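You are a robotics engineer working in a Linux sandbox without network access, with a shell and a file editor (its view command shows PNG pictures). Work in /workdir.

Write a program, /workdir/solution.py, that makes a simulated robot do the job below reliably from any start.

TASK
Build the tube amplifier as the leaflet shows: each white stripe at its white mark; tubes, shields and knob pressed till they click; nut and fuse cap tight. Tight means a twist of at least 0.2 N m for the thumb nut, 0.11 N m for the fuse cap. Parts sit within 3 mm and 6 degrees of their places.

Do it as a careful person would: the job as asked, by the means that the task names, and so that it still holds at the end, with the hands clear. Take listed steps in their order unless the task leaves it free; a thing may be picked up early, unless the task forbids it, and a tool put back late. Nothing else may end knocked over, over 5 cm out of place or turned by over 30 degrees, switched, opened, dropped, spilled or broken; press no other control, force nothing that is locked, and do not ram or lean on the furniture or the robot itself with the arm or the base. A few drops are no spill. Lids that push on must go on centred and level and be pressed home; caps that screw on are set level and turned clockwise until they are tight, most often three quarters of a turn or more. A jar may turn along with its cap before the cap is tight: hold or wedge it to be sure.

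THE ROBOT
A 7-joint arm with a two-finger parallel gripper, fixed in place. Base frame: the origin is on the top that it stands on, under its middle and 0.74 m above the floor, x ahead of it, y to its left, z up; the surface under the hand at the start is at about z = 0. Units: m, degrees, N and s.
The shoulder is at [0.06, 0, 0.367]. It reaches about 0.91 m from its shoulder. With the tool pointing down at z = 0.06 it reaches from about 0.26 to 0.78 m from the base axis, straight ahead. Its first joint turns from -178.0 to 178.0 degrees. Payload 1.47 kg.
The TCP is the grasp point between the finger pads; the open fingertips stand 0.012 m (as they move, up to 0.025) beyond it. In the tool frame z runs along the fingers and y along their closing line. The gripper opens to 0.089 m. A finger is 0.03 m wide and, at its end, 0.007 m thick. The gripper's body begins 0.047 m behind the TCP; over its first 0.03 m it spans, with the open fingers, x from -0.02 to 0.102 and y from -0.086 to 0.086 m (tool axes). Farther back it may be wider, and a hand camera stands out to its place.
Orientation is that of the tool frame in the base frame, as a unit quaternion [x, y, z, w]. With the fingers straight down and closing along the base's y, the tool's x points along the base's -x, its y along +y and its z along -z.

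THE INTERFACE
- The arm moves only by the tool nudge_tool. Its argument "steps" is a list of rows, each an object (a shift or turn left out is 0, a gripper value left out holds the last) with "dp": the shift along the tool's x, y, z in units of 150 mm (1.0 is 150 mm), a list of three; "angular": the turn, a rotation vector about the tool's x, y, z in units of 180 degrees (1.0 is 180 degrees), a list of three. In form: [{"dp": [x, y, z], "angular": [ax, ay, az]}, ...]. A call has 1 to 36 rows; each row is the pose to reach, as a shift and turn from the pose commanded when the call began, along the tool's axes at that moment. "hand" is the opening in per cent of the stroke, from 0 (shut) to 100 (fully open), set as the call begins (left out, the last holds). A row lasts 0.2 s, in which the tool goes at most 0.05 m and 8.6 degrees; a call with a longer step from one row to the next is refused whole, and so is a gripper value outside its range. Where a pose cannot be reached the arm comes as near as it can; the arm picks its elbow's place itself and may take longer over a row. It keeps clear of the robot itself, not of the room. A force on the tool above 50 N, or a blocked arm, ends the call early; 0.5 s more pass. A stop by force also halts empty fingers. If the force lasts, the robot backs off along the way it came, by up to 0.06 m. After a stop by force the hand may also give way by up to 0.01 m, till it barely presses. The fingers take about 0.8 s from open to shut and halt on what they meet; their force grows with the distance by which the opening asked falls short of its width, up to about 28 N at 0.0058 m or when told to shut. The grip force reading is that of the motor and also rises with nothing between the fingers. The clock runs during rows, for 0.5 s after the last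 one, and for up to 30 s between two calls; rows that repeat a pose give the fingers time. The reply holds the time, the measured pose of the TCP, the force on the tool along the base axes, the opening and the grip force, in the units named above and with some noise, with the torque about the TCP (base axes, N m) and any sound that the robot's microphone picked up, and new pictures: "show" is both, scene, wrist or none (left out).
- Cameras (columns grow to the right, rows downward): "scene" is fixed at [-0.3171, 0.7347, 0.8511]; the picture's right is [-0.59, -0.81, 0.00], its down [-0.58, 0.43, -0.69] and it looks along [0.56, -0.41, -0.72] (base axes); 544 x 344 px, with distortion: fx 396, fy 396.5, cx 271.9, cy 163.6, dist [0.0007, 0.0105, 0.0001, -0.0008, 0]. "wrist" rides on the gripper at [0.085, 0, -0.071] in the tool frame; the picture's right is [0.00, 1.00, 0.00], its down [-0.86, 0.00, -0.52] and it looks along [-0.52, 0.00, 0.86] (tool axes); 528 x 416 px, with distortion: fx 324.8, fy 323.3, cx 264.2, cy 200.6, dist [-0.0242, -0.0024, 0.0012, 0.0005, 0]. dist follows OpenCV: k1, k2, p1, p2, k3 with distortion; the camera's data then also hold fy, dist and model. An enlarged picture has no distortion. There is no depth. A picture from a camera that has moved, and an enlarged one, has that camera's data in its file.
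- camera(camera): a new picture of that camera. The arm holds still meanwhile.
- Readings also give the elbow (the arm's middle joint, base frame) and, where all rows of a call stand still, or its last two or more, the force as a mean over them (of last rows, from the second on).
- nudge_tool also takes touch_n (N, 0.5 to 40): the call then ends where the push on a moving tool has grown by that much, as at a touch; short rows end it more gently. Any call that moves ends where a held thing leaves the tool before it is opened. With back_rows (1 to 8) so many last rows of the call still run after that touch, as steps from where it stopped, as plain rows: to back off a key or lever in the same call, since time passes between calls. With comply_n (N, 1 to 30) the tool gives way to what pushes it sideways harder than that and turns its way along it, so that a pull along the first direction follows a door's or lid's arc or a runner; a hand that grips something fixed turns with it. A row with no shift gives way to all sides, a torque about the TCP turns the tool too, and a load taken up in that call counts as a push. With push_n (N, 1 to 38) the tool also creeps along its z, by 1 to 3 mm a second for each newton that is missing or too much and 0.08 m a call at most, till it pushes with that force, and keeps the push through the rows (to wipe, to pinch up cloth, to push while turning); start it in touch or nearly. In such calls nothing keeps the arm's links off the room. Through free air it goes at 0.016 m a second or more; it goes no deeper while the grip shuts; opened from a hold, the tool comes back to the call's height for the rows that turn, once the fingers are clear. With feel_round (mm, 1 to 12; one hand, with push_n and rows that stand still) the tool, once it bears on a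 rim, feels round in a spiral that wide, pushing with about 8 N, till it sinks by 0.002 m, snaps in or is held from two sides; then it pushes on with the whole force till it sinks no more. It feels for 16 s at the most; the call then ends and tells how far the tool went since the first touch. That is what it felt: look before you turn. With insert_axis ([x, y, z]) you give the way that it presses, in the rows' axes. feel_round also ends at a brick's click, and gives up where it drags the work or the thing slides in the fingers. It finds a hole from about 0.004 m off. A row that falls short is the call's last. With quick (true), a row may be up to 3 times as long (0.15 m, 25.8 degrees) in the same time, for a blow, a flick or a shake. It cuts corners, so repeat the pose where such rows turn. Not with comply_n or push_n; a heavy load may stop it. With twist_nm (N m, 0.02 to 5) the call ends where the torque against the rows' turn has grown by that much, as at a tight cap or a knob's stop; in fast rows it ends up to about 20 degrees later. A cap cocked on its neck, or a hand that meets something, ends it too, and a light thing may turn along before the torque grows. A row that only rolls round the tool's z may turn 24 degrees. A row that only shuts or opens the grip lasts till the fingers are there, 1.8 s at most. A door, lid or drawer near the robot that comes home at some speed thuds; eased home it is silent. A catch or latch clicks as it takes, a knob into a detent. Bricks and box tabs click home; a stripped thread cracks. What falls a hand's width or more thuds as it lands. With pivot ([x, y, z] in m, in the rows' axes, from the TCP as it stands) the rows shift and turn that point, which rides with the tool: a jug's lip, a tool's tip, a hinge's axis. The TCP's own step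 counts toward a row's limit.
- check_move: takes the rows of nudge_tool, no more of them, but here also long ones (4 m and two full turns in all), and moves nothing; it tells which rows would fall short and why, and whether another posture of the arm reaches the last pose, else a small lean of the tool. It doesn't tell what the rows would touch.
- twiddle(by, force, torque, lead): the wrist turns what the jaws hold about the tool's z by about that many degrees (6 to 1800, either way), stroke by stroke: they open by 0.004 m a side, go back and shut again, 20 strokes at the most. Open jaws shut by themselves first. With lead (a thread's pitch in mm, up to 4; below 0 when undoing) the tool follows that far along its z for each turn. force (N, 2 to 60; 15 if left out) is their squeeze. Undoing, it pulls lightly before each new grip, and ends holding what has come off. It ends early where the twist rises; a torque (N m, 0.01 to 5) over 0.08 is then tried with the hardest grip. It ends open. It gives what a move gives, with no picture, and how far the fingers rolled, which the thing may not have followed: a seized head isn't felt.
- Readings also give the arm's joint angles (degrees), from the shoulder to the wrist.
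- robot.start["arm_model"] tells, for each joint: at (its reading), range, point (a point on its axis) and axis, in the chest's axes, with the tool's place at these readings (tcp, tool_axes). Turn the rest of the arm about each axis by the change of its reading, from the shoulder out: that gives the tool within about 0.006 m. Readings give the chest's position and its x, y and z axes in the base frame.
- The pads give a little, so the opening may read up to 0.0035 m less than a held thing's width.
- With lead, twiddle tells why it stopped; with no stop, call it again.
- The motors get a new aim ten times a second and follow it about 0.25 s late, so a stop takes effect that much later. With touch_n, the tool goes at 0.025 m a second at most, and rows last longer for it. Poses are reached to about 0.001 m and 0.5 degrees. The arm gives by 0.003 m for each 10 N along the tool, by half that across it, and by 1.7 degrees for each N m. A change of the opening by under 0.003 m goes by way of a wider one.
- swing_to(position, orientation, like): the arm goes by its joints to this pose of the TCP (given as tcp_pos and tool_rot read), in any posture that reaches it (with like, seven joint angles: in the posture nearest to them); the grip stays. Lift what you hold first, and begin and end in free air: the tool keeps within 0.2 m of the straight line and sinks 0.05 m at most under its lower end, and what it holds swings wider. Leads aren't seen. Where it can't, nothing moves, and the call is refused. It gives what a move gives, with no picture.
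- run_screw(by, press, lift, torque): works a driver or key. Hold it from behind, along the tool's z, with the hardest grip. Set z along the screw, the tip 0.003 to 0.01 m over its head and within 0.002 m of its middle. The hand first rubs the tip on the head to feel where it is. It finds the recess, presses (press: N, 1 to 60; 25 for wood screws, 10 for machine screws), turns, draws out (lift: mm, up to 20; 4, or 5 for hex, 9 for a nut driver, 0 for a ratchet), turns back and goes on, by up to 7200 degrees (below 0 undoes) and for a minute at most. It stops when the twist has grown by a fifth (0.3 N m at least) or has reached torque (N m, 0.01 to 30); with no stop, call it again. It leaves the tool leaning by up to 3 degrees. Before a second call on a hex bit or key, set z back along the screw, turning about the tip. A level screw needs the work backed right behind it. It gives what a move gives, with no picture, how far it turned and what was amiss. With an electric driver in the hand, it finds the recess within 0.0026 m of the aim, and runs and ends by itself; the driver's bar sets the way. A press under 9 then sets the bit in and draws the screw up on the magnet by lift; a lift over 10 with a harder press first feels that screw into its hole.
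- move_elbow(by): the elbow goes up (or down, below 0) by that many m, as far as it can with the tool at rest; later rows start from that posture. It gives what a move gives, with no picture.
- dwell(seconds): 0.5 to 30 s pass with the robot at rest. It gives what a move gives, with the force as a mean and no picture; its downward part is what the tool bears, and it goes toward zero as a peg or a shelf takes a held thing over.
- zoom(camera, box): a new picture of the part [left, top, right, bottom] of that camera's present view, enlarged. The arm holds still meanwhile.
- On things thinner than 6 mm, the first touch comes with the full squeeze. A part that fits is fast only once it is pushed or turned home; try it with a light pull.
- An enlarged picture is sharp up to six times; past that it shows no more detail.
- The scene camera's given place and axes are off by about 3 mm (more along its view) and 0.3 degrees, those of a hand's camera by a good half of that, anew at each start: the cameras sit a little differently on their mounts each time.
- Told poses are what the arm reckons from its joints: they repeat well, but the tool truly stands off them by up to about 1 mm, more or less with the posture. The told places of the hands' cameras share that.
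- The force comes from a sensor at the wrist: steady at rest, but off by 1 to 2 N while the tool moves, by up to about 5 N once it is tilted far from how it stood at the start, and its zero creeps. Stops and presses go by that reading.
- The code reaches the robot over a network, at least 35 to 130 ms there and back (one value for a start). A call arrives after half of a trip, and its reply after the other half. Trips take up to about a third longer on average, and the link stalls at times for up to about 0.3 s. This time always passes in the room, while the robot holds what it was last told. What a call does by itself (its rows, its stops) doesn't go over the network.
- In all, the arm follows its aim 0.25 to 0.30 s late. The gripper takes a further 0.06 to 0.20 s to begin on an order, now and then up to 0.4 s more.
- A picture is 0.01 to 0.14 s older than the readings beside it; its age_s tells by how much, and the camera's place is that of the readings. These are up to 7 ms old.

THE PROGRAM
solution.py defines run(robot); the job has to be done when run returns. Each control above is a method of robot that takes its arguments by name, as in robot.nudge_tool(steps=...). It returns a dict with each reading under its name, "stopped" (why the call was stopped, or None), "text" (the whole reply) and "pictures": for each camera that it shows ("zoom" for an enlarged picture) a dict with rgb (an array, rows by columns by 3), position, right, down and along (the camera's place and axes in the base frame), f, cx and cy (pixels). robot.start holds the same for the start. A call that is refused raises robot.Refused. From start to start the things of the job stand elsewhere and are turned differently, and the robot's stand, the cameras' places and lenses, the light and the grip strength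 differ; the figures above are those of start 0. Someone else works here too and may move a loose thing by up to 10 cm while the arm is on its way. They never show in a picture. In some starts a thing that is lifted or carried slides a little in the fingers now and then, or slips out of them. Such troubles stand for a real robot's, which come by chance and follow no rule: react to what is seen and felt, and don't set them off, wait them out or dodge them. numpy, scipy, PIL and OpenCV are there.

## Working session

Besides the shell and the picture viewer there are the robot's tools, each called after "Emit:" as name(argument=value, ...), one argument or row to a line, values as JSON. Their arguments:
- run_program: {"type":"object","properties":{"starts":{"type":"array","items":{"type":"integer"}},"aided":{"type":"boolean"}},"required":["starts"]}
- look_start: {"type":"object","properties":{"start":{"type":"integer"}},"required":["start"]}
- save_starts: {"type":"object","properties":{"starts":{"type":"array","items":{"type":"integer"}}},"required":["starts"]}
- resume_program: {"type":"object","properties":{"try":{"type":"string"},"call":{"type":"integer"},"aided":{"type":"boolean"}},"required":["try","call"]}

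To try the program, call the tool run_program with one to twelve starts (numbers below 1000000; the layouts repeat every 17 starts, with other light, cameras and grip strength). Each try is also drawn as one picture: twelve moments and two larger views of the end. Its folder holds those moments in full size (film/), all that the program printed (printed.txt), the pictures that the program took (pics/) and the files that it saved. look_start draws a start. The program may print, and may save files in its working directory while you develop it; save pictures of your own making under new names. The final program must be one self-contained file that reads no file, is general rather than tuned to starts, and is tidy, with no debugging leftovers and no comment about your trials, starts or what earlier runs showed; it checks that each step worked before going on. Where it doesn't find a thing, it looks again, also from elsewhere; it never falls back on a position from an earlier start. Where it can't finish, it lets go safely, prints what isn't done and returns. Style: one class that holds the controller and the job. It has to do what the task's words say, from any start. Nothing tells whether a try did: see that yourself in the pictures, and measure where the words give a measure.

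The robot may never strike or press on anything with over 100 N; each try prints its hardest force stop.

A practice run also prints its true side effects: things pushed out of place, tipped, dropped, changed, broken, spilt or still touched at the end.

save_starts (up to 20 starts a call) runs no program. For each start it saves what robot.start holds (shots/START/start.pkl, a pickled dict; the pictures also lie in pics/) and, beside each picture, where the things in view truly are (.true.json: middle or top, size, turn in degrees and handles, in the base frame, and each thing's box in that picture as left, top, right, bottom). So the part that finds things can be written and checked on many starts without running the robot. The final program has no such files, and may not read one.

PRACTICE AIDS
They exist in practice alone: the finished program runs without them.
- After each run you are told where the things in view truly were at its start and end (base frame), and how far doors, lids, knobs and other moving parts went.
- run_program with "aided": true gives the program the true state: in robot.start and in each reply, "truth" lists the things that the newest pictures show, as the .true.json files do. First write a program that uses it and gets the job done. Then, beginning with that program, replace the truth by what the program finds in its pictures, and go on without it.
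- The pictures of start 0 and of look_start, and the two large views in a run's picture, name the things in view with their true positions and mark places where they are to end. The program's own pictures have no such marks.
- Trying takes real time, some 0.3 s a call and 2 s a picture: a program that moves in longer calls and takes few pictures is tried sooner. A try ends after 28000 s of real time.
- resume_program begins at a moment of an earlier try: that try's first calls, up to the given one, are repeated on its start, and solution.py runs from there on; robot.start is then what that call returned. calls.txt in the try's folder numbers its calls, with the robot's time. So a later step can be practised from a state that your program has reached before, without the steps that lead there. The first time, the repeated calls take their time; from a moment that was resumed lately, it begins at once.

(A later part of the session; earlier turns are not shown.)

```bash
cd /workdir; sed -n 1,540p src/c_builder.py
```

```text
# ---------------------------------------------------------------- the controller and the job

class AmplifierBuilder:
    """Holds what is known of the table, drives the arm and works through the leaflet."""

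    def __init__(self, robot):
        self.robot, self.troubles = robot, (RuntimeError, robot.Refused)
        self.chassis = self.table = self.leaflet = None
        self.loose, self.fitted, self.mistaken, self.out_of_reach = [], [], [], []
        self.held = self.plan = self.grip = self.begun = None
        self.surveyed, self.clicked, self.tidy = False, False, True
        self.read(robot.start)
        picture = robot.start['pictures']['wrist']
        self.camera, self.wood = inverse(self.tool) @ told_frame(picture), WOOD
        self.lens = make_view(picture, self.camera, WOOD)

    # ------------------------------------------------------------ the arm

    def read(self, reply):
        self.reply = reply
        self.tool = shift(*reply['tcp_pos'])
        self.tool[:3, :3] = Rotation.from_quat(reply['tool_rot']).as_matrix()
        for sound in re.findall('snap|pop', ' '.join(re.findall('heard: .*', reply['text']))):
            self.clicked = sound == 'snap'
        if self.held and reply['opening'] < .3 * PARTS[self.held.kind].width:
            self.forget(self.held)
            self.held, self.tidy = None, False
            raise RuntimeError('it slipped out of the fingers')

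    @staticmethod
    def rows(origin, frames):
        return [{'dp': (step[:3, 3] / .15).tolist(),
                 'angular': (rotation_vector(step) / np.pi).tolist()}
                for step in inverse(origin) @ frames]

    @staticmethod
    def pace(path, stride, angle):
        """Frames along the path that lie at most a stride and an angle apart."""
        steps = inverse(path[:-1]) @ path[1:]
        effort = np.maximum(length(steps[:, :3, 3]) / stride,
                            np.degrees(length(rotation_vector(steps))) / angle) + 1e-9
        total = np.r_[0, np.cumsum(effort)]
        places = np.interp(np.linspace(0, total[-1], int(total[-1]) + 2)[1:], total,
                           np.arange(len(path)))
        index = np.minimum(places.astype(int), len(steps) - 1)
        share = (places - index)[:, None]
        return (path[index] @ shift(*(share * steps[index, :3, 3]).T)
                @ spin(share * rotation_vector(steps[index])))

    def follow(self, path, stride=.04, angle=8, **options):
        """Move along a path that begins at the tool. Returns why it stopped, or None."""
        frames, origin = self.pace(np.asarray(path), stride, angle), path[0]
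        for batch in np.array_split(frames, (len(frames) + 35) // 36):
            self.read(self.robot.nudge_tool(steps=self.rows(origin, batch), **options))
            origin = batch[-1]
            if self.reply['stopped']:
                return self.reply['stopped']
        return None

    def move(self, goal, stride=.03, **options):
        return self.follow([self.tool, goal], stride, **options)

    def fingers(self, opening):
        if opening > 0:
            self.held = None
        self.read(self.robot.nudge_tool(steps=[{}], hand=percent(opening)))

    def rise(self, height=.22):
        """Draw the hand straight up toward this height, as far as the pole by the elbow allows."""
        lifts = np.linspace(.02, max(height - self.tool[2, 3], .02), 12)
        path = moved(self.tool, lifts[:, None] * UP)
        free = np.cumprod(pole_gap(*arm_posture(path)[1]) > .02).sum()
        self.move(path[max(free - 1, 0)], .02)

    def ask(self, frames):
        """What the arm says about going through these frames from where it is."""
        try:
            return self.robot.check_move(steps=self.rows(self.tool, frames))['text']
        except self.robot.Refused:
            return ''

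    def can_follow(self, path):
        frames = self.pace(np.array([self.tool, *path]), .02, 8)
        chosen = np.linspace(0, len(frames) - 1, min(len(frames), 36)).round().astype(int)
        return 'would fall short' not in self.ask(frames[chosen])

    def has_posture(self, tool):
        answer = self.ask(tool[None])
        return 'would fall short' not in answer or 'another posture of the arm reaches' in answer

    def require_reach(self, tool):
        if not self.can_follow([tool]):
            self.out_of_reach.append(tool)
            raise RuntimeError('the arm does not reach there')

    def swing(self, tool, joints):
        """Go by the joints, which also brings the elbow back up. Returns False if refused."""
        try:
            self.read(self.robot.swing_to(
                position=tool[:3, 3].tolist(), like=joints.tolist(),
                orientation=Rotation.from_matrix(tool[:3, :3]).as_quat().tolist()))
        except self.robot.Refused:
            return False
        if self.reply['stopped']:
            raise RuntimeError('the arm met something')
        return True

    def route(self, start, goal, spheres, carried=None):
        """The safest short way: up, a swing of the joints, and down. None where there is none."""
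        solids = self.surroundings(carried, margin=.035)
        for _ in range(5):
            ends = risk(np.array([start, goal]), spheres, solids, 12).max()
            if np.isfinite(ends):
                break
            spheres = spheres - [0, 0, 0, .005]
        ends = min(ends, 40)
        best, inward = Record(cost=np.inf), unit((self.chassis[:3, 3] - SHOULDER) * [1, 1, 0])
        for (pull, swerve), rise, level in itertools.product(
                ((0, 0), (.5, 0), (1, 0), (0, .25), (0, .5)), (0, .04, .08, .13, .2), (1, 0)):
            effort = 5 * rise + .6 * pull + 3 * swerve + .1 * (1 - level)
            if effort >= best.cost:
                continue
            tops = []
            for end in (start, goal):
                outward = (end[:3, 3] - SHOULDER) * [1, 1, 0]
                aside = pull * (.38 * unit(outward) - outward) + swerve * (.38 * inward - outward)
                lift = rise + level * (max(start[2, 3], goal[2, 3]) - end[2, 3])
                tops.append(moved(end, lift * UP + aside))
            joints = np.linspace(*map(joints_for, tops), 41)
            across = np.array([tops[0], *forward(joints[1:-1]), tops[1]])
            path = np.vstack([line(start, tops[0], 10), across, line(tops[1], goal, 10)])
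            away = length(path[:, :3, 3] - start[:3, 3]) > .02
            away |= length(path[:, :3, 0] - start[:3, 0]) > .2
            wide = np.abs(joints[0] - joints[-1]).max() > 30
            cost = (effort + 2 * (wide and joints[:, 3].max() > 164)
                    + max(risk(path, spheres, solids, 12)[away].max(initial=0) - ends, 0))
            if cost < best.cost:
                best = Record(cost=cost, across=across, joints=joints, wide=wide)
        return best if np.isfinite(best.cost) else None

    def travel(self, goal, opening=None):
        """Go to a frame in free air, with the fingers set to `opening` on the way."""
        spheres = self.spheres() if opening is None else np.vstack([self.spheres(),
                                                                    hand_spheres(opening)])
        way = self.route(self.tool, goal, spheres, self.held)
        if way is None:
            raise RuntimeError('the way is not free')
        options = {} if opening is None else {'hand': percent(opening)}
        rest = list(way.across)
        if way.wide or abs(self.reply['joint angles'][2]) > 20:
            if options or apart(self.tool, rest[0]) > .005:
                self.move(rest[0], .04, **options)
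                options = {}
            chord = line(rest[0], rest[-1], 41)
            direct = length((way.across - chord)[:, :3, 3]).max() < .15
            for stage in (40, 20, 40) if direct else (20, 40):
                if rest and self.swing(way.across[stage], way.joints[stage]):
                    rest = list(way.across[stage + 1:])
        if rest or apart(self.tool, goal) > .005:
            self.follow([self.tool, *rest, goal], **options)
        if apart(self.tool, goal) > .015:
            self.out_of_reach.append(goal)
            raise RuntimeError('the arm did not get there')

    # ------------------------------------------------------------ the surroundings

    def surroundings(self, *without, margin=0.):
        """Everything that the arm has to keep clear of, by at least `margin` if it can."""
        solids = STAND + [solid_of(thing) for thing in self.loose + self.fitted
                          if not any(thing is other for other in without)]
        solids += [prism(self.table, *TABLE, -.1, 0, margin=.002),
                   prism(self.table @ shift(x=TABLE[0] / 2 + .51), 1, 3, -1, 2, margin=.025),
                   prism(self.table @ shift(y=TABLE[1] / 2 + .51), 3, 1, -1, 2, margin=.025)]
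        solids += chassis_solids(self.chassis) + mount_solids(self.chassis)
        if self.leaflet is not None:
            card = self.leaflet @ shift(y=-.094) @ turn('x', -28)
            solids += [prism(card @ shift(y=.01), .42, .02, 0, .3, margin=.02),
                       prism(self.leaflet, .42, .19, 0, .004, margin=.004)]
        return [changed(solid, margin=max(solid.margin, margin)) for solid in solids]

    def covers(self, point):
        """The solids that can hide a thing whose middle is at this point."""
        return [solid for solid in self.surroundings() if distance(point[None], solid)[0] > 0]

    def spheres(self):
        """The hand as it is now, with what it holds."""
        if self.held:
            return laden_spheres(PARTS[self.held.kind], self.grip)
        return hand_spheres(self.reply['opening'])

    # ------------------------------------------------------------ looking

    def picture(self, point=None, size=None):
        """The hand camera's view: whole, or enlarged to show `size` round a point."""
        if point is None:
            picture = self.robot.camera(camera='wrist')['pictures']['wrist']
        else:
            lens = self.lens
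            pixel, depth = project(lens, apply(inverse(self.tool), [point]))
            half = lens.size / 2 * np.clip(size / depth * lens.focal[0] / lens.size[1], 1 / 6, .99)
            centre = np.clip(pixel[0], half + .1, lens.size - half - .1)
            box = np.r_[centre - half, centre + half].tolist()
            picture = self.robot.zoom(camera='wrist', box=box)['pictures']['zoom']
        view = make_view(picture, self.tool @ self.camera, self.wood)
        if not self.held:
            mask_hand(view, self.tool, self.reply['opening'])
        return view

    def scene_picture(self):
        picture = self.robot.camera(camera='scene')['pictures']['scene']
        return make_view(picture, told_frame(picture), WOOD)

    def close_up(self, part):
        """An enlarged view of the part, without what other things hide."""
        spec = PARTS[part.kind]
        view = self.picture(middle(part), .7 * np.hypot(spec.height, span(spec)) + .045)
        return mask_solids(view, self.covers(middle(part)))

    def look_at(self, point, reach, slants=(22, 32), side=None, spread=40):
        """Bring the hand camera to a free place from which it sees the point.

        The camera stands `reach` away, toward the heading `side` where one is given.
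        """
        yaw, slant, lean = map(np.ravel, np.meshgrid(np.arange(0, 360, 15.), slants,
                                                     (-36, -24, -12, 0, 12, 25, 40)))
        outward = turn('z', heading(point - SHOULDER))
        tools = outward @ turn('y', -lean) @ inverse(outward) @ turn('z', yaw) @ turn('x', 180)
        eyes = point + reach * (turn('z', yaw) @ turn('y', slant))[:, :3, 2]
        tools = moved(tools, eyes - (tools @ self.camera)[:, :3, 3])
        right, down, along = unit(apply(inverse(tools @ self.camera), [point])[:, 0]).T
        off_axis = np.degrees(np.arccos(along))
        by_fingers = down > np.where(np.abs(right) < .18, .29, .04)
        cost = risk(tools, hand_spheres(LOOKING), self.surroundings(margin=.03))
        cost += (off_axis / 20) ** 2 + (lean / 40) ** 2
        cost += np.degrees(length(rotation_vector(inverse(self.tool) @ tools))) / 120
        cost[(off_axis > 26) | by_fingers | (elbow_behind(tools) > .09)] = np.inf
        if side is not None:
            cost += 3 * (wrap(yaw - side) / spread) ** 2
        covers, attempts = self.covers(point), 0
        for index in np.argsort(cost)[:min(np.isfinite(cost).sum(), 60)]:
            if blocked(point[None], eyes[index], covers)[0] or self.is_banned(tools[index]):
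                continue
            try:
                self.travel(tools[index], LOOKING)
                return True
            except RuntimeError:
                attempts += 1
                if attempts == 4:
                    break
        return False

    def sweep(self, places, reach):
        """Views from above that together show each of the places twice, as far as that can be."""
        cells = np.unique(np.round(places / .04), axis=0) * .04 + .02 * UP
        gaps, views, wanted = length(cells[:, None] - cells), [], np.full(len(cells), 2.)
        while wanted.sum() > .04 * len(cells) and len(views) < min(3 + len(cells) / 20, 14):
            worth = (gaps < .4 * reach) @ wanted / (1 + length(cells - self.tool[:3, 3]))
            aim = np.argmax(worth * (wanted > 0))
            side = None if wanted[aim] > 1 else heading(self.tool[:3, 0]) + 90
            if self.look_at(cells[aim], reach, (8, 16, 24, 36), side, 120):
                views.append(self.picture())
                wanted -= sees(mask_solids(views[-1], self.surroundings()), cells)
            wanted = np.maximum(wanted - .5 * (gaps[aim] < .07), 0)
        return views

    # ------------------------------------------------------------ finding things

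    def look_down(self, bearing):
        """The hand camera's view from high up, in this direction from the shoulder."""
        tool = turn('z', np.clip(bearing, -130, 80)) @ shift(.36, 0, .4) @ turn('x', 180)
        tool = moved(tool, SHOULDER * [1, 1, 0])
        if not self.swing(tool, joints_for(tool)):
            self.move(tool)
        return self.picture()

    def survey(self):
        """Find the chassis, the table and the leaflet, true up the hand camera, and take stock."""
        views = [self.scene_picture()]
        self.rise(.4)
        self.chassis, score = find_chassis(views)
        for bearing in heading(self.tool[:3, 3] - SHOULDER) + np.array([0, -60, 60, -120]):
            if score < .4:
                self.chassis, score = find_chassis([self.look_down(bearing)])
        if score < .4:
            raise RuntimeError('the chassis is not found')
        above = self.look_down(heading(self.chassis[:3, 3] - SHOULDER))
        views += [self.scene_picture(), above]
        self.chassis, _ = max(follow_chassis(self.chassis, SHAPES['chassis'], [above]),
                              find_chassis([above]), key=lambda fit: fit[1])
        self.table = find_table(views, self.chassis)
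        self.wood = wood_colour(above, self.table)
        self.leaflet, _ = find_leaflet(views[1:], self.table)
        close = self.chassis_views()
        places = self.resting_places()
        robot = apply(inverse(self.table), [SHOULDER])[0]
        ahead = apply(inverse(self.table), places)[:, 1] > robot[1] - .08
        places = places[ahead & (places[:, 2] < .005)]
        views = self.sweep(places, .36)
        correction, self.chassis = camera_correction(close + views, self.chassis)
        self.camera = self.camera @ correction
        views = [changed(view, frame=view.frame @ correction, into=inverse(view.frame @ correction))
                 for view in views]
        self.take_stock(views, places, .65)

    def chassis_views(self):
        """Close views of the deck from three sides."""
        spot, views = apply(self.chassis, [(-.05, 0, .063)])[0], []
        for side in (-110, 0, 110):
            if self.look_at(spot, .21, (25,), heading(spot - SHOULDER) + side):
                views += [self.picture(spot, .16), self.picture()]
        return views

    def check_chassis(self, views):
        """Note where the views show the chassis. Returns how far that lies from where it was."""
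        solids = STAND + chassis_solids(self.chassis)[1:] + [solid_of(part) for part in self.fitted]
        if self.held:
            solids.append(solid_of(changed(self.held, frame=self.tool @ self.grip)))
        form = chassis_shape([part.mount for part in self.fitted])
        before = self.chassis
        frame, score = follow_chassis(before, form, [mask_solids(view, solids) for view in views])
        if score > .45:
            for part in self.fitted:
                part.frame = frame @ inverse(before) @ part.frame
            self.chassis = frame
        return apart(before, self.chassis)

    def resting_places(self, centre=SHOULDER, radius=.8):
        """A fine grid of the places round a centre on which something can lie within reach."""
        x, y = np.meshgrid(*(np.arange(-size / 2 + .012, size / 2 - .01, .004) for size in TABLE))
        places = apply(self.table, np.c_[x.ravel(), y.ravel(), 0 * x.ravel()])
        places = places[(length((places - centre)[:, :2]) < radius)
                        & (length((places - SHOULDER)[:, :2]) < .8)
                        & (distance(places + .08 * UP, UNDER_STAND) > 0)]
        x, y, _ = np.abs(apply(inverse(self.leaflet), places) - [0, .2, 0]).T
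        places = places[(x > .21) | (y > .29)]
        racks = [solid_of(thing) for thing in self.loose if thing.kind in RACKS]
        for solid in racks + chassis_solids(self.chassis)[:1]:
            places[distance(places + .005 * UP, solid) < 0, 2] = 2 * solid.half[2]
        return places

    def missing(self):
        """The kinds of which not all things are known."""
        known = [thing.kind for thing in self.loose + self.fitted]
        return [kind for kind, spec in THINGS.items()
                if known.count(kind) < (len(spec.mounts) if kind in PARTS else 1)]

    def forget(self, thing):
        self.loose = [other for other in self.loose if other is not thing]

    def neighbours(self, part):
        """The other loose parts."""
        return [thing for thing in self.loose if thing.kind in PARTS and thing is not part]

    def holes(self, kind):
        """The places in the known racks where a part of this kind can stand."""
        return np.array([apply(rack.frame, [(*hole, spec.floor)])[0] for name, spec in RACKS.items()
                         for rack in self.loose if rack.kind == name and kind in spec.kinds
                         for hole in spec.holes]).reshape(-1, 3)

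    def has_room(self, thing):
        """Whether the thing can be there without running into what is known already."""
        spec = THINGS[thing.kind]
        core = apply(thing.frame, np.outer([.5, .7, .85] if is_upright(thing.frame) else
                                           [.2, .4, .6, .8], spec.height * UP))
        room = min(distance(core, solid).min() for solid in self.surroundings())
        return room > min(spec.width, spec.height) / 4

    def take_stock(self, views, places, least):
        """Add the missing things that the views show with at least this likeness."""
        def worth(thing):
            return likeness(thing) - .2 * self.doubts(thing)

        for group in (RACKS, PARTS):
            masked, found = [mask_solids(view, self.surroundings()) for view in views], []
            for kind in [kind for kind in self.missing() if kind in group]:
                for pose in poses_of(kind, self.tidy):
                    found += [changed(thing, fallen=not self.tidy)
                              for thing in detect(kind, pose, places, masked, 8)]
                if len(self.holes(kind)):
                    found += detect(kind, 'standing', self.holes(kind), masked, 4)
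            for thing in sorted(found, key=worth, reverse=True):
                if thing.kind in self.missing() and worth(thing) > least and self.has_room(thing):
                    self.loose.append(thing)

    def search(self, centre):
        """Look round a place, and ever farther from it, until all things are known again."""
        for radius, reach, least in ((.13, .28, .75), (.3, .33, .7), (1.5, .36, .58)):
            self.tidy &= radius < 1
            places = self.resting_places(centre, radius)
            views = self.sweep(places, reach) if len(places) else []
            for thing in self.loose:
                masked = [mask_solids(view, self.surroundings(thing)) for view in views]
                top = middle(thing) + THINGS[thing.kind].height / 3 * UP
                shown = any(sees(view, [top])[0] for view in masked)
                if (shown and length((top - centre)[:2]) < radius
                        and likeness(settle(thing, masked)) < .7):
                    self.forget(thing)
            if views:
                self.take_stock(views, self.resting_places(centre, radius + .03), least)
            if not self.missing():
                return

    def measure(self, part):
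        """Find the part's frame from several sides. Returns whether it is there.

        A standing part whose stripe shows from no side is noted as hidden.
        """
        views, side, part.hidden = [], None, False
        for attempt in range(5):
            tube = 'tube' in part.kind and is_upright(part.frame)
            low = tube and attempt < 3 or part.fallen and part.kind == 'cover'
            slants = (35, 45) if low else (22, 32)
            if self.look_at(middle(part), .22 if tube else .19, slants, side):
                views.append(self.close_up(part))
            side = heading(self.tool[:3, 0]) + (120 if part.fallen else 130)
            if len(views) < (1 if attempt == 4 else 3 if part.fallen else 2):
                continue
            fit = find_pose(part, views) if part.fallen else settle(part, views)
            if likeness(fit) < .75 and len(views) > 1:
                fit = find_lean(fit, views)
            if likeness(fit) < .5:
                return False
            part.frame, part.hidden = fit.frame, False
            if not (hasattr(PARTS[part.kind], 'mark') and is_upright(part.frame)):
                return True
            yaw, contrast = find_stripe(part, views)
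            if contrast > (.45 if attempt < 3 else .3):
                part.frame = part.frame @ turn('z', yaw)
                return True
            part.hidden = True
        return part.hidden

    def doubt(self, part):
        """The part is not where it seemed to be."""
        self.forget(part)
        self.mistaken.append(part)

    def doubts(self, thing):
        """How often such a thing seemed to be at this place and was not."""
        return sum(other.kind == thing.kind and apart(other.frame, thing.frame) < .008
                   for other in self.mistaken)

    def inspect(self, part):
        """Measure the part from close by. Where it is not there, search and return False."""
        if self.measure(part):
            return True
        self.doubt(part)
        self.search(middle(part))
        return False

    def locate(self, kind):
        """A loose part of this kind, measured from close by. None where no search finds one."""
        def priority(part):
            deck = chassis_solids(self.chassis)[0]
            return distance(middle(part)[None] * [1, 1, 0], deck)[0] < .02, is_upright(part.frame)

        searches = 2
        for _ in range(8):
            parts = [thing for thing in self.loose if thing.kind == kind]
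            if parts and self.inspect(part := max(parts, key=priority)):
                return part
            if not parts and searches:
                searches -= 1
                self.search(self.tool[:3, 3])
        return None

    def check_place(self, part):
        """From over the part: note where it is, and return whether it has stayed there."""
        fit = settle(part, [self.close_up(part)])
        if fit.scores[0] < .15 or apart(fit.frame, part.frame) > .005:
            return False
        part.frame = fit.frame
        return True

    def check_grip(self):
        """Note how the held part sits between the pads."""
        part = changed(self.held, frame=self.tool @ self.grip)
        view = self.picture(middle(part), .8 * PARTS[part.kind].height + .04)
        self.grip = find_grip(part.kind, self.tool, self.grip, view)

    def seat_error(self, part):
        """How far the mounted part is turned from its mark. None where it is not seen in place."""
        front, error = heading(-self.chassis[:3, 1]), None
        sides = front + np.array([0, 0, 25, -25, 180] if 'tube' in part.kind else [70, -70, 180, 0])
        for attempt, side in enumerate(sides):
            if self.look_at(middle(part), .2, (16, 22) if attempt % 2 else (25, 35, 45),
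                            side if attempt or 'tube' in part.kind else None):
                self.check_chassis([self.picture()])
                seated, yaw = judge_seat(part, self.close_up(part))
                if seated and yaw is not None:
                    return yaw
                error = 0 if seated else error
        return error

    # ------------------------------------------------------------ planning grasps

    def is_banned(self, tool):
        return any(length(moved(tool, (other - tool)[2, 3] * UP)[:3] - other[:3]).max() < .25
                   and length((tool - other)[:2, 3]) < .02 for other in self.out_of_reach)

    def taking_costs(self, part, solids):
        spec = PARTS[part.kind]
        yaws, grasps, costs = grasp_options(spec, part.frame, part.floor)
        return yaws, grasps, station_risk(part.frame @ grasps, spec, solids, costs=costs)

    def plans(self, part, targets, mounting, sequels):
        """Ways to take the part to one of the target frames, the best first.

        `sequels` tells what it costs to go on from each of the targets.
        """
        spec, solids = PARTS[part.kind], self.surroundings(part)
        yaws, grasps, taking = self.taking_costs(part, solids)
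        first = taking.argmin(0)
        grasps = turn('z', yaws[:, None] - yaws[first]) @ grasps[first, np.arange(len(first))]
        if abs(part.frame[2, 2]) < .7 or not mounting and is_upright(targets[0]):
            taking = np.where(yaws[:, None] == yaws[first], taking, np.inf)
        tools, hand = targets[0] @ grasps, hand_spheres(spec.width + PLAY)
        useful = (tools[..., 2, 2] < .02) & (np.abs(tools[..., 2, 1]) < .3)
        useful &= (apply(tools, hand[:, :3])[..., 2] - hand[:, 3]).min(-1) > .002
        order = np.argsort(np.where(useful.any(0), taking.min(0), np.inf))
        styles = order[np.unique(grasps[0, order, 2, :3].round(2) + 2, True, axis=0)[1]]
        grasps, taking, useful = grasps[:, styles], taking[:, styles], useful[:, styles]
        repeat = spec.repeat if mounting else 0
        rise = spec.mouth - spec.home + .06 if mounting else HOVER
        useful &= np.isfinite(taking if repeat == 360 else taking.min(0))
        barred = np.where(useful, 0, np.inf)
        placing = np.array([station_risk(target @ grasps, spec, solids, rise, barred) + sequel
                            for target, sequel in zip(targets, sequels)])
        if mounting and hasattr(spec, 'tight'):
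            placing += stroke_cost(placing[0])
        turns = yaws - yaws[:, None]
        fits = turns % (repeat or 10) == 0
        if part.hidden:
            fits &= np.abs(wrap(turns - heading(part.frame[:3, 0]))) > 100
        costs = np.where(fits[..., None], taking[:, None] + placing[:, None], np.inf)
        while np.isfinite(costs.min()):
            which, first, second, style = np.unravel_index(costs.argmin(), costs.shape)
            yield Record(grasp=grasps[first, style], rise=rise, cost=costs.min(), mounting=mounting,
```

```bash
cd /workdir; sed -n 541,1078p src/c_builder.py
```

```text
                         turn=turn('z', yaws[second] - yaws[first]), target=targets[which])
            alike = [np.abs(wrap(yaws - yaws[index])) < 25 for index in (first, second)]
            costs[which, alike[0][:, None] & alike[1], style] = np.inf

    def choose(self, part, targets, limit=np.inf, mounting=False, sequels=itertools.repeat(0)):
        """The best plan that the arm can follow from where it is, or None."""
        spec = PARTS[part.kind]
        for plan in itertools.islice(self.plans(part, targets, mounting, sequels), 25):
            if plan.cost > limit:
                break
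            take, place = part.frame @ plan.grasp, plan.target @ plan.turn @ plan.grasp
            over = take @ shift(z=-HOVER), moved(place, plan.rise * UP)
            if (not self.is_banned(take) and not self.is_banned(place)
                    and self.route(self.tool, over[0], hand_spheres(span(spec) + PLAY))
                    and self.route(moved(take, HOVER * UP), over[1],
                                   laden_spheres(spec, inverse(plan.grasp)), part)
                    and self.has_posture(take) and self.has_posture(place)):
                return plan
        return None

    def free_spots(self, part, count):
        """Roomy places on the table, where the hand can also lean to either side."""
        ticks, solids = np.arange(-.4, .41, .04), self.surroundings(part)
        spots = apply(self.table, [[x, .8 * y, 0] for x in ticks for y in ticks])
        room = np.min([distance(spots + height * UP, solid) for solid in solids
                       if solid.margin > .002 for height in (.003, .08)], 0)
        tools = (shift(*(spots + .04 * UP).T) @ turn('z', heading(spots - SHOULDER) + 90))[:, None]
        tools = tools @ turn('z', [0, 0, 180, 180]) @ turn('y', [140, 220] * 2)
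        leaning = risk(tools, hand_spheres(LOOKING), solids).reshape(-1, 2, 2).min(1).clip(max=20)
        radius = length((spots - SHOULDER)[:, :2])
        worth = np.minimum(room, .11) - np.maximum(np.abs(radius - .42) - .1, 0) / 2
        worth = np.where(worth > .045, worth - .004 * leaning.sum(1) + 1, worth)
        chosen = []
        while len(chosen) < count and (worth.max() > .5 or not chosen):
            chosen.append(spots[worth.argmax()])
            worth[length(spots - chosen[-1]) < .09] = -1
        return chosen

    # ------------------------------------------------------------ taking and putting down

    def take(self, part, plan):
        """Pick the part up. Returns False, with an empty hand, where it has moved meanwhile."""
        spec = PARTS[part.kind]
        width = span(spec, plan.grasp)
        self.travel(part.frame @ plan.grasp @ shift(z=-HOVER), width + PLAY)
        if not self.check_place(part):
            return False
        take = part.frame @ plan.grasp
        overlap = spec.height - spec.tips if is_upright(part.frame) else max(width, spec.height / 2)
        if not self.grasp(take, width, overlap, part.kind == 'fuse' and not is_upright(part.frame)):
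            self.doubt(part)
            raise RuntimeError('the fingers did not close on it')
        self.held, self.plan, self.begun = part, plan, None
        self.grip = inverse(self.tool) @ part.frame
        self.grip[1, 3] -= apply(self.grip, [inverse(self.grip)[:3, 3] * UP])[0, 1]
        self.lift(part)
        return True

    def lift(self, part):
        """Raise the held part: a little up, aside where something is overhead, and on up."""
        paths, costs, up = [], [], way_out(self.tool)
        for first, aside, angle in itertools.product((.02, .003), (0, .015, .025, .035),
                                                     range(0, 360, 30)):
            step = aside * turn('z', angle)[:3, 0]
            paths.append([first * up, *(step + np.linspace(first, HOVER, 6)[:, None] * up)])
            costs.append(600 * aside + 10 * (first < .02))
        paths = moved(self.tool, np.array(paths))
        solids = [solid for solid in self.surroundings(part)
                  if distance((self.tool @ self.grip)[None, :3, 3] + .003 * UP, solid)[0] > 0]
        path = paths[np.argmin(risk(paths, self.spheres(), solids, 12).clip(max=50).sum(1) + costs)]
        self.follow([self.tool, *path[:3]], .008)
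        self.move(path[-1])

    def grasp(self, tool, width, overlap, flat=False):
        """Come down round a thing and shut the fingers. Returns whether they hold it.

        A flat thing is taken with the fingertips just over what it lies on.
        """
        over = self.tool
        self.require_reach(tool)
        self.move(moved(tool, (overlap + .015) * unit((over - tool)[:3, 3])))
        if self.move(tool, .005, touch_n=5) and apart(self.tool, tool) > .003:
            raise RuntimeError('the fingers met something')
        if flat:
            self.move(moved(self.tool, -.004 * UP), .001, touch_n=3)
            self.move(moved(self.tool, .0006 * UP))
        self.fingers(0)
        if max(width - .0055, .002) < self.reply['opening'] < width + .003:
            return True
        self.fingers(width + PLAY)
        self.move(over, .02)
        return False

    def let_go(self):
        """Open the fingers and draw them up and away."""
        self.fingers(self.reply['opening'] + PLAY)
        self.move(moved(self.tool, .07 * way_out(self.tool)), .02)

    def standing_places(self, part):
        """Where the part can be stood: a tall tube topples unless it stands in the holder."""
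        if part.kind != 'tall tube':
            return [shift(*spot) for spot in self.free_spots(part, 5)]
        others = [solid_of(thing) for thing in self.neighbours(part)]
        return [shift(*hole) for hole in self.holes(part.kind)
                if all(distance(hole[None] + .02 * UP, solid)[0] > .02 for solid in others)]

    def lying_places(self, part):
        """Where the part can be laid, and what it then costs to stand it up."""
        spec, solids = PARTS[part.kind], self.surroundings(part)
        rest = resting_frames(part.kind, 'lying')[0]
        rest = moved(rest, middle(changed(part, frame=rest)) * [-1, -1, 0])
        frames = [shift(*spot) @ turn('z', heading(spot - SHOULDER) + angle) @ rest
                  for spot in self.free_spots(part, 4) for angle in (-110, -70, 70, 110, 180)]
        sequels = []
        for frame in frames:
            _, grasps, costs = grasp_options(spec, frame)
            costs[(grasps[..., 2, 2] > -.5) | (np.abs((frame @ grasps)[..., 2, 1]) > .1)] = np.inf
            costs[costs > costs.min() + 1] = np.inf
            sequels.append(station_risk(frame @ grasps, spec, solids, costs=costs).min())
        frames = moved(np.array(frames), (.007 if part.fallen else 0) * UP)
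        return frames, np.array(sequels) - min(*sequels, 9)

    def put_down(self, target, floor):
        """Set the held part down at this frame, on a flat place or in a hole of its rack."""
        part = self.held
        rack = next((RACKS[thing.kind] for thing in self.loose if thing.kind in RACKS
                     and distance(target[None, :3, 3] + .002 * UP, solid_of(thing))[0] < 0), None)
        self.travel(moved(target, HOVER * UP) @ inverse(self.grip))
        self.check_grip()
        if rack:
            self.find_hole(target, rack.height - rack.floor)
        else:
            rest = target @ inverse(self.grip)
            self.require_reach(rest)
            self.move(moved(rest, .016 * UP))
            self.move(moved(rest, .005 * UP))
            self.move(moved(self.tool, -.017 * UP), .0015, touch_n=2.5)
        part.frame = moved(self.tool @ self.grip, -self.height_over(target) * UP)
        part.floor = floor
        self.let_go()

    def put_back(self):
        """Set the held part down as it was taken: on its old place, or else on a free spot."""
        part = self.held
        under = np.r_[middle(part)[:2], part.floor]
        for spot in [under, *self.free_spots(part, 3)]:
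            try:
                return self.put_down(moved(part.frame, spot - under), spot[2])
            except RuntimeError:
                if not self.held:
                    raise
                self.rise()
        raise RuntimeError('it cannot be put down')

    def set_aside(self, part, limit=np.inf):
        """Stand the part on a free spot, or else lay it there in a handier way."""
        stood = self.standing_places(part)
        plan = stood and self.choose(part, stood, limit)
        if not plan and not is_upright(part.frame):
            laid, sequels = self.lying_places(part)
            plan = self.choose(part, laid, limit, sequels=sequels)
        if plan and self.take(part, plan):
            self.put_down(plan.target @ plan.turn, plan.target[2, 3] * is_upright(plan.target))
        return bool(plan)

    def make_room(self, part):
        """Set aside the neighbour that is most in the way. Returns whether there was one."""
        def cost_without(thing):
            return self.taking_costs(part, self.surroundings(part, thing))[2].min()

        near = [thing for thing in self.neighbours(part)
                if length(middle(thing) - middle(part)) < .13]
        worst = min(near, key=cost_without, default=None)
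        if worst is None or not cost_without(worst) + 3 < cost_without(None):
            return False
        return not self.inspect(worst) or self.set_aside(worst)

    def draw_clear(self, part):
        """Press on the part with shut fingers and draw it away from what it rests against.

        Returns whether that could be done.
        """
        spec, solids, stroke = PARTS[part.kind], self.surroundings(part), .028
        under = np.r_[middle(part)[:2], part.floor - .003]
        ways, outline = turn('z', np.arange(0, 360, 15.)), apply(part.frame, hull(spec))
        steps = np.array([0, .25, 1])[:, None, None] * stroke * ways[:, :3, 0]
        room, support = np.full((3, len(ways)), .04), False
        for solid in solids:
            if distance(under[None], solid)[0] < 0:
                support |= distance(under + 1.5 * steps[2], solid) < 0
            else:
                room = np.minimum(room, distance(outline + steps[:, :, None], solid).min(-1))
        gain = np.where(support & (room[1] > room[0] - .001), room[2] - room[0], 0)
        rolls = abs(part.frame[2, 2]) < .7 and not hasattr(spec, 'depth')
        yaws, aheads = map(np.ravel, np.meshgrid(*(((0, 180), (-.005, 0)) if rolls else
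                                                   ((0, 90, 180, 270), (0, .005, .01)))))
        top = shift(*under[:2], outline[:, 2].max() + fingertip(0))
        tools = top @ ways[:, None] @ shift(aheads) @ turn('z', yaws) @ turn('x', 180)
        stations = np.array([tools, moved(tools, steps[2][:, None]), moved(tools, .04 * UP)])
        costs = risk(stations, hand_spheres(0), solids).max(0)
        costs += 300 * aheads + np.where(gain > .008, -600 * gain, np.inf)[:, None]
        best = np.unravel_index(costs.argmin(), costs.shape)
        if not np.isfinite(costs[best]):
            return False
        self.travel(moved(tools[best], HOVER * UP), 0)
        self.require_reach(tools[best])
        self.move(moved(tools[best], .008 * UP))
        self.move(moved(tools[best], -.008 * UP), .002, touch_n=3)
        self.move(moved(self.tool, steps[2, best[0]]), .003, push_n=5)
        self.move(moved(self.tool, HOVER * UP), .02)
        part.frame, part.fallen = moved(part.frame, steps[2, best[0]] / 2), True
        return True

    # ------------------------------------------------------------ mounting

    def height_over(self, target):
        """How far the held part's foot is above the target."""
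        return (self.tool @ self.grip)[2, 3] - target[2, 3]

    def approach(self, target, mouth):
        """Bring the held part down close over the opening, which lies `mouth` above the target."""
        home = target @ inverse(self.grip)
        self.require_reach(home)
        self.move(moved(home, (mouth + .016) * UP))
        self.move(moved(home, (mouth + .007) * UP), touch_n=6)

    def lower(self, target, mouth):
        """Lower the held part, upright from `mouth` on, until it is at the target or touches."""
        home, self.clicked = target @ inverse(self.grip), False
        self.follow([self.tool, moved(home, (mouth + .002) * UP), moved(home, -.002 * UP)],
                    .002 if mouth < .03 else .004, touch_n=4)

    def find_hole(self, target, mouth):
        """Stand the held part in a hole of a rack. That is light, so it is only tapped."""
        self.approach(target, mouth)
        for attempt in range(16):
            place = moved(target, .0008 * attempt ** .5 * turn('z', 137.5 * attempt)[:3, 0])
            if attempt:
                self.move(moved(place, (mouth + .004) * UP) @ inverse(self.grip))
            self.lower(place, mouth)
            if self.height_over(target) < .005:
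                return
        raise RuntimeError('it does not go into the rack')

    def press_home(self, target, mouth):
        """Lower the held part, feeling for the opening, until it clicks or else is deep enough."""
        spec = PARTS[self.held.kind]
        self.lower(target, mouth)
        for push in (8, 12, 16, None):
            if self.height_over(target) < spec.slack if hasattr(spec, 'slack') else self.clicked:
                return
            if push:
                self.read(self.robot.nudge_tool(steps=[{}] * 3, push_n=push, feel_round=3,
                                                insert_axis=(-UP @ self.tool[:3, :3]).tolist()))
        raise RuntimeError('it does not go in')

    def take_seated(self, part, tool):
        """Take hold of a part that sits on its mount."""
        spec = PARTS[part.kind]
        width = span(spec, self.plan.grasp)
        self.loose.append(part)
        self.travel(moved(tool, self.plan.rise * UP), width + PLAY)
        if not self.grasp(tool, width, spec.height - spec.tips):
            self.doubt(part)
            raise RuntimeError('the fingers did not close on it')
        self.held, self.grip = part, inverse(self.tool) @ part.frame

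    def unplug(self, part, error):
        """Take a seated part that is turned by `error`, draw it up a little and turn it back."""
        spec, target = PARTS[part.kind], part.frame
        tools = target @ turn('z', error * np.array([[.5, -.5], [1, 0], [0, -1]])) @ self.plan.grasp
        costs = station_risk(tools, spec, self.surroundings(), self.plan.rise).max(1)
        if abs(error) > 30 or not np.isfinite(costs.min()):
            raise RuntimeError('its stripe is off the mark')
        self.take_seated(changed(part, frame=target @ turn('z', error)), tools[costs.argmin(), 0])
        self.move(moved(self.tool, .0065 * UP), .002)
        if self.clicked:
            raise RuntimeError('it does not come loose')
        self.move(moved(target, .0065 * UP) @ inverse(self.grip), angle=4)

    def free_turn(self, part, axis, depth, sense):
        """How far the hand can go round the axis from where it is, down to `depth` lower."""
        yaws = sense * np.arange(0, 361, 5.)
        tools = axis @ turn('z', yaws) @ inverse(axis) @ self.tool
        costs = risk(np.array([tools, moved(tools, -depth * UP)]),
                     hand_spheres(PARTS[part.kind].width + .008), self.surroundings(part)).max(0)
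        last = np.argmax(np.r_[costs[1:] > max(5, costs[0] + 1), True])
        while last > 2 and not self.can_follow(moved(tools[:last + 1], -depth * UP)):
            last -= 2
        return yaws[last]

    def roll(self, pivot, degrees, **options):
        """Turn the hand about the upright line through a point that rides with the tool."""
        angles = np.linspace(0, degrees, int(abs(degrees) / 8.4) + 2)[1:]
        steps = [{'angular': (UP @ self.tool[:3, :3] * angle / 180).tolist()} for angle in angles]
        self.read(self.robot.nudge_tool(steps=steps, pivot=pivot.tolist(), **options))
        return self.reply['stopped']

    def resists_a_pull(self):
        before = self.tool[2, 3]
        self.move(moved(self.tool, .002 * UP))
        stayed = self.tool[2, 3] < before + .0008
        self.move(moved(self.tool, -.001 * UP))
        return stayed

    def twist(self, pivot):
        """The clockwise torque of the hand about the upright line through the pivot."""
        lever = apply(self.tool, [pivot])[0] - self.tool[:3, 3]
        return self.reply['moment'][2] - np.cross(lever, self.reply['contact_force'])[2]

    def tighten(self, pivot, torque):
        """Turn on in small steps, toward well over this torque. Returns the greatest one felt."""
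        felt = 0
        for step in range(12):
            self.roll(pivot, -1.5)
            felt = max(felt, self.twist(pivot))
            if felt > 1.1 * torque + .02 or step > 1 and felt < .5 * torque:
                break
        return felt

    def screw(self, target):
        """Turn the held nut or cap clockwise, stroke by stroke, until it is tight."""
        part, spec = self.held, PARTS[self.held.kind]
        axis, depth = shift(*(self.tool @ self.grip)[:2, 3]), max(self.height_over(target), .001)
        hand = inverse(axis) @ self.tool
        pivot = apply(inverse(hand), [hand[2, 3] * UP])[0]
        ahead, behind = (self.free_turn(part, axis, depth, sense) for sense in (-1, 1))
        start, turned, share = 0., 0., np.linspace(0, 1, 60)
        while turned < 360 * (depth / spec.pitch + 3):
            stroke = min(start - ahead, 290)
            stopped = self.roll(pivot, -stroke, comply_n=2, twist_nm=1.2 * spec.tight + .03)
            now = heading((self.tool @ inverse(hand))[:3, 0])
            stroke = (start - now + 10) % 360 - 10
            # Weak fingers slide at little more than the torque that is asked for.
            if ((stopped or self.twist(pivot) > .6 * spec.tight)
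                    and self.tighten(pivot, spec.tight) >= (.9 if stopped else 1) * spec.tight):
                return
            if not turned and not self.resists_a_pull():
                raise RuntimeError('it does not catch the thread')
            turned += stroke
            centre = apply(self.tool, [pivot])[0]
            axis = moved(axis, .3 * (centre - axis[:3, 3]) * [1, 1, 0])
            self.forget(part)
            self.fingers(spec.width + .008)
            angles = start - stroke + share * (behind - start + stroke)
            lower = shift(z=-min(turned / 360 * spec.pitch, depth))
            self.follow([self.tool, *(axis @ lower @ turn('z', angles[1:]) @ hand)],
                        angle=20, quick=True)
            start = behind
            self.fingers(0)
            if abs(self.reply['opening'] - spec.width) > .004:
                break
        self.let_go()
        raise RuntimeError('it does not get tight')

    def fetch(self, kind, mount):
        """Get a part into the hand, in a grip with which it can be mounted.

        Returns False where there is no such part to be found.
        """
        part = None
        for limit in (15, 15, 15, 22, 22, 22, 40, 40, np.inf, np.inf, np.inf):
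            part = part or self.locate(kind)
            if not part:
                return False
            if is_upright(part.frame) and not part.hidden:
                target = mount_frame(self.chassis, PARTS[kind], mount)
                plan = self.choose(part, [target], limit, mounting=True)
                if plan and self.take(part, plan):
                    return True
                shifted = plan or self.make_room(part) or self.set_aside(part, limit)
            else:
                shifted = self.set_aside(part, limit) or self.make_room(part)
            if shifted or limit > 15 and part.fallen and self.draw_clear(part):
                part = None
        if part and part.fallen:
            self.doubt(part)
        raise RuntimeError('there is no way to take it')

    def bring(self, mount):
        """Carry the held part close over its mount. Returns the frame in which it has to end."""
        spec, plan = PARTS[self.held.kind], self.plan
        target = mount_frame(self.chassis, spec, mount) @ plan.turn
        if apart(self.tool @ self.grip, target) > .018:
            self.travel(moved(target, plan.rise * UP) @ inverse(self.grip))
            self.check_grip()
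            if self.check_chassis([self.picture()]) > .006:
                raise RuntimeError('the chassis has moved')
            target = mount_frame(self.chassis, spec, mount) @ plan.turn
            self.approach(target, spec.mouth - spec.home)
        return target

    def mount(self, mount):
        """Press or screw the held part home on its mount, and see that it sits right."""
        spec = PARTS[self.held.kind]
        self.begun = changed(self.held, floor=spec.home, fallen=False, mount=mount)
        target = self.bring(mount)
        self.press_home(target, min(spec.mouth - spec.home, self.height_over(target) - .002))
        if hasattr(spec, 'tight'):
            self.screw(target)
        for allowed in (3.5, 3.5, 4.5, 5.5):
            self.forget(self.held)
            self.let_go()
            self.fitted.append(changed(self.begun, frame=target))
            error = self.seat_error(self.fitted[-1])
            holds = self.clicked or hasattr(spec, 'slack')
            if holds and error is not None and abs(error) < allowed:
                self.begun = None
                return
            part = self.fitted.pop()
            if error is None or allowed > 5:
                break
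            target = part.frame
            self.unplug(part, error)
            self.press_home(target, .003)
        raise RuntimeError('it is not seen to sit in its place')

    def take_up_again(self):
        """Take hold of a lost part where it is seen to sit on its mount. Returns whether it is."""
        part, views = self.begun, []
        self.forget(part)
        if not part or part.kind not in self.missing():
            return False
        target = mount_frame(self.chassis, PARTS[part.kind], part.mount) @ self.plan.turn
        part.frame = moved(target, .006 * UP)
        self.fitted.append(part)
        for _ in range(2):
            if self.look_at(middle(part), .2, (25, 35, 45), heading(self.tool[:3, 0]) + 130):
                self.check_chassis([self.picture()])
                views.append(self.close_up(part))
        self.fitted.pop()
        part.frame, score = find_seat(part, views, .006)
        if score - .1 * self.doubts(part) < SEATED[part.kind]:
            return False
        self.take_seated(part, part.frame @ self.plan.grasp)
        return True

    # ------------------------------------------------------------ the job

    def draw_chassis_out(self):
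        """Where the stand leaves the hand no room, draw the chassis a little away from it."""
        def swung(angle):
            return self.chassis @ shift(-.125) @ turn('z', angle) @ shift(.125)

        def in_the_way(angle):
            before, after = (chassis_solids(frame)[0] for frame in (self.chassis, swung(angle)))
            gaps = [[distance(middle(thing)[None], body)[0] for body in (before, after)]
                    for thing in self.loose]
            return [thing for thing, (first, last) in zip(self.loose, gaps)
                    if last < min(first - .003, .045 if thing.kind != 'holder' else .07)]

        angles = np.arange(0, 12, 2.2)
        costs = [mounting_cost(swung(angle)) + .5 * angle + 5 * (angle > 0)
                 + 3 * len(in_the_way(angle)) for angle in angles]
        angle = angles[np.argmin(costs)]
        if angle == 0:
            return
        for thing in in_the_way(angle):
            if thing.kind in PARTS and self.inspect(thing):
                self.set_aside(thing)
        frames = np.array([swung(share * angle) for share in (0, .5, 1)]) @ shift(*STUD)
        _, grasps, costs = grasp_options(TRANSFORMER, frames[0])
        solids = [solid for solid in self.surroundings() if not hasattr(solid, 'transformer')]
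        costs = sum(station_risk(frame @ grasps, TRANSFORMER, solids, HOVER, costs)
                    for frame in frames)
        if not np.isfinite(costs.min()):
            return
        tools = frames @ grasps[np.unravel_index(costs.argmin(), costs.shape)]
        width = span(TRANSFORMER, inverse(tools[0]) @ frames[0])
        self.travel(moved(tools[0], HOVER * UP), width + PLAY)
        if not self.grasp(tools[0], width, .04):
            raise RuntimeError('the fingers did not close on the transformer')
        self.follow([tools[0], *moved(tools, .003 * UP)], .003)
        self.move(moved(self.tool, (tools[-1] - self.tool)[2, 3] * UP))
        self.let_go()
        self.chassis = swung(angle)
        self.check_chassis(self.chassis_views())

    def recover(self, keep):
        """After trouble: rise, put back what is held unless it is to be kept, and look round."""
        centre = self.tool[:3, 3]
        self.rise()
        if self.held and not (keep and self.plan.mounting):
            self.put_back()
        if self.surveyed and not self.held and not self.take_up_again():
            self.check_chassis(self.chassis_views()[1::2])
            self.search(centre)

    def persist(self, name, step, *arguments):
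        """Run a step, and run it again after each trouble. Returns whether it is done."""
        for attempt in range(8):
            try:
                if attempt:
                    self.recover(keep=attempt % 2 == 1)
                return step(*arguments)
            except self.troubles as trouble:
                print(f'{name}: {trouble}')
        return False

    def prepare(self):
        """Learn where everything is and make room for the hand."""
        if not self.surveyed:
            self.survey()
            self.surveyed = True
        if self.missing():
            self.search(self.chassis[:3, 3])
        self.draw_chassis_out()

    def fit(self, kind, mount):
        """Do one step of the leaflet. Returns whether it is done."""
        if not self.held and not self.fetch(kind, mount):
            return False
        self.mount(mount)
        return True

    def withdraw(self):
        """Put down what is still held, and draw the hand clear."""
        with contextlib.suppress(*self.troubles):
            if self.held:
                self.rise()
                self.put_back()
        with contextlib.suppress(*self.troubles):
            if self.held:
                self.move(moved(self.tool, -self.tool[2, 3] * UP), .004, touch_n=3)
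                self.let_go()
        self.rise(.3)

    def build(self):
        steps = [(kind, mount) for kind, spec in PARTS.items() for mount in spec.mounts]
        self.persist('survey', self.prepare)
        while self.surveyed and steps and self.persist(steps[0][0], self.fit, *steps[0]):
            steps.pop(0)
        self.withdraw()
        print('Not done: ' + ', '.join(kind for kind, _ in steps) if steps else 'All done.')


def run(robot):
    AmplifierBuilder(robot).build()
```

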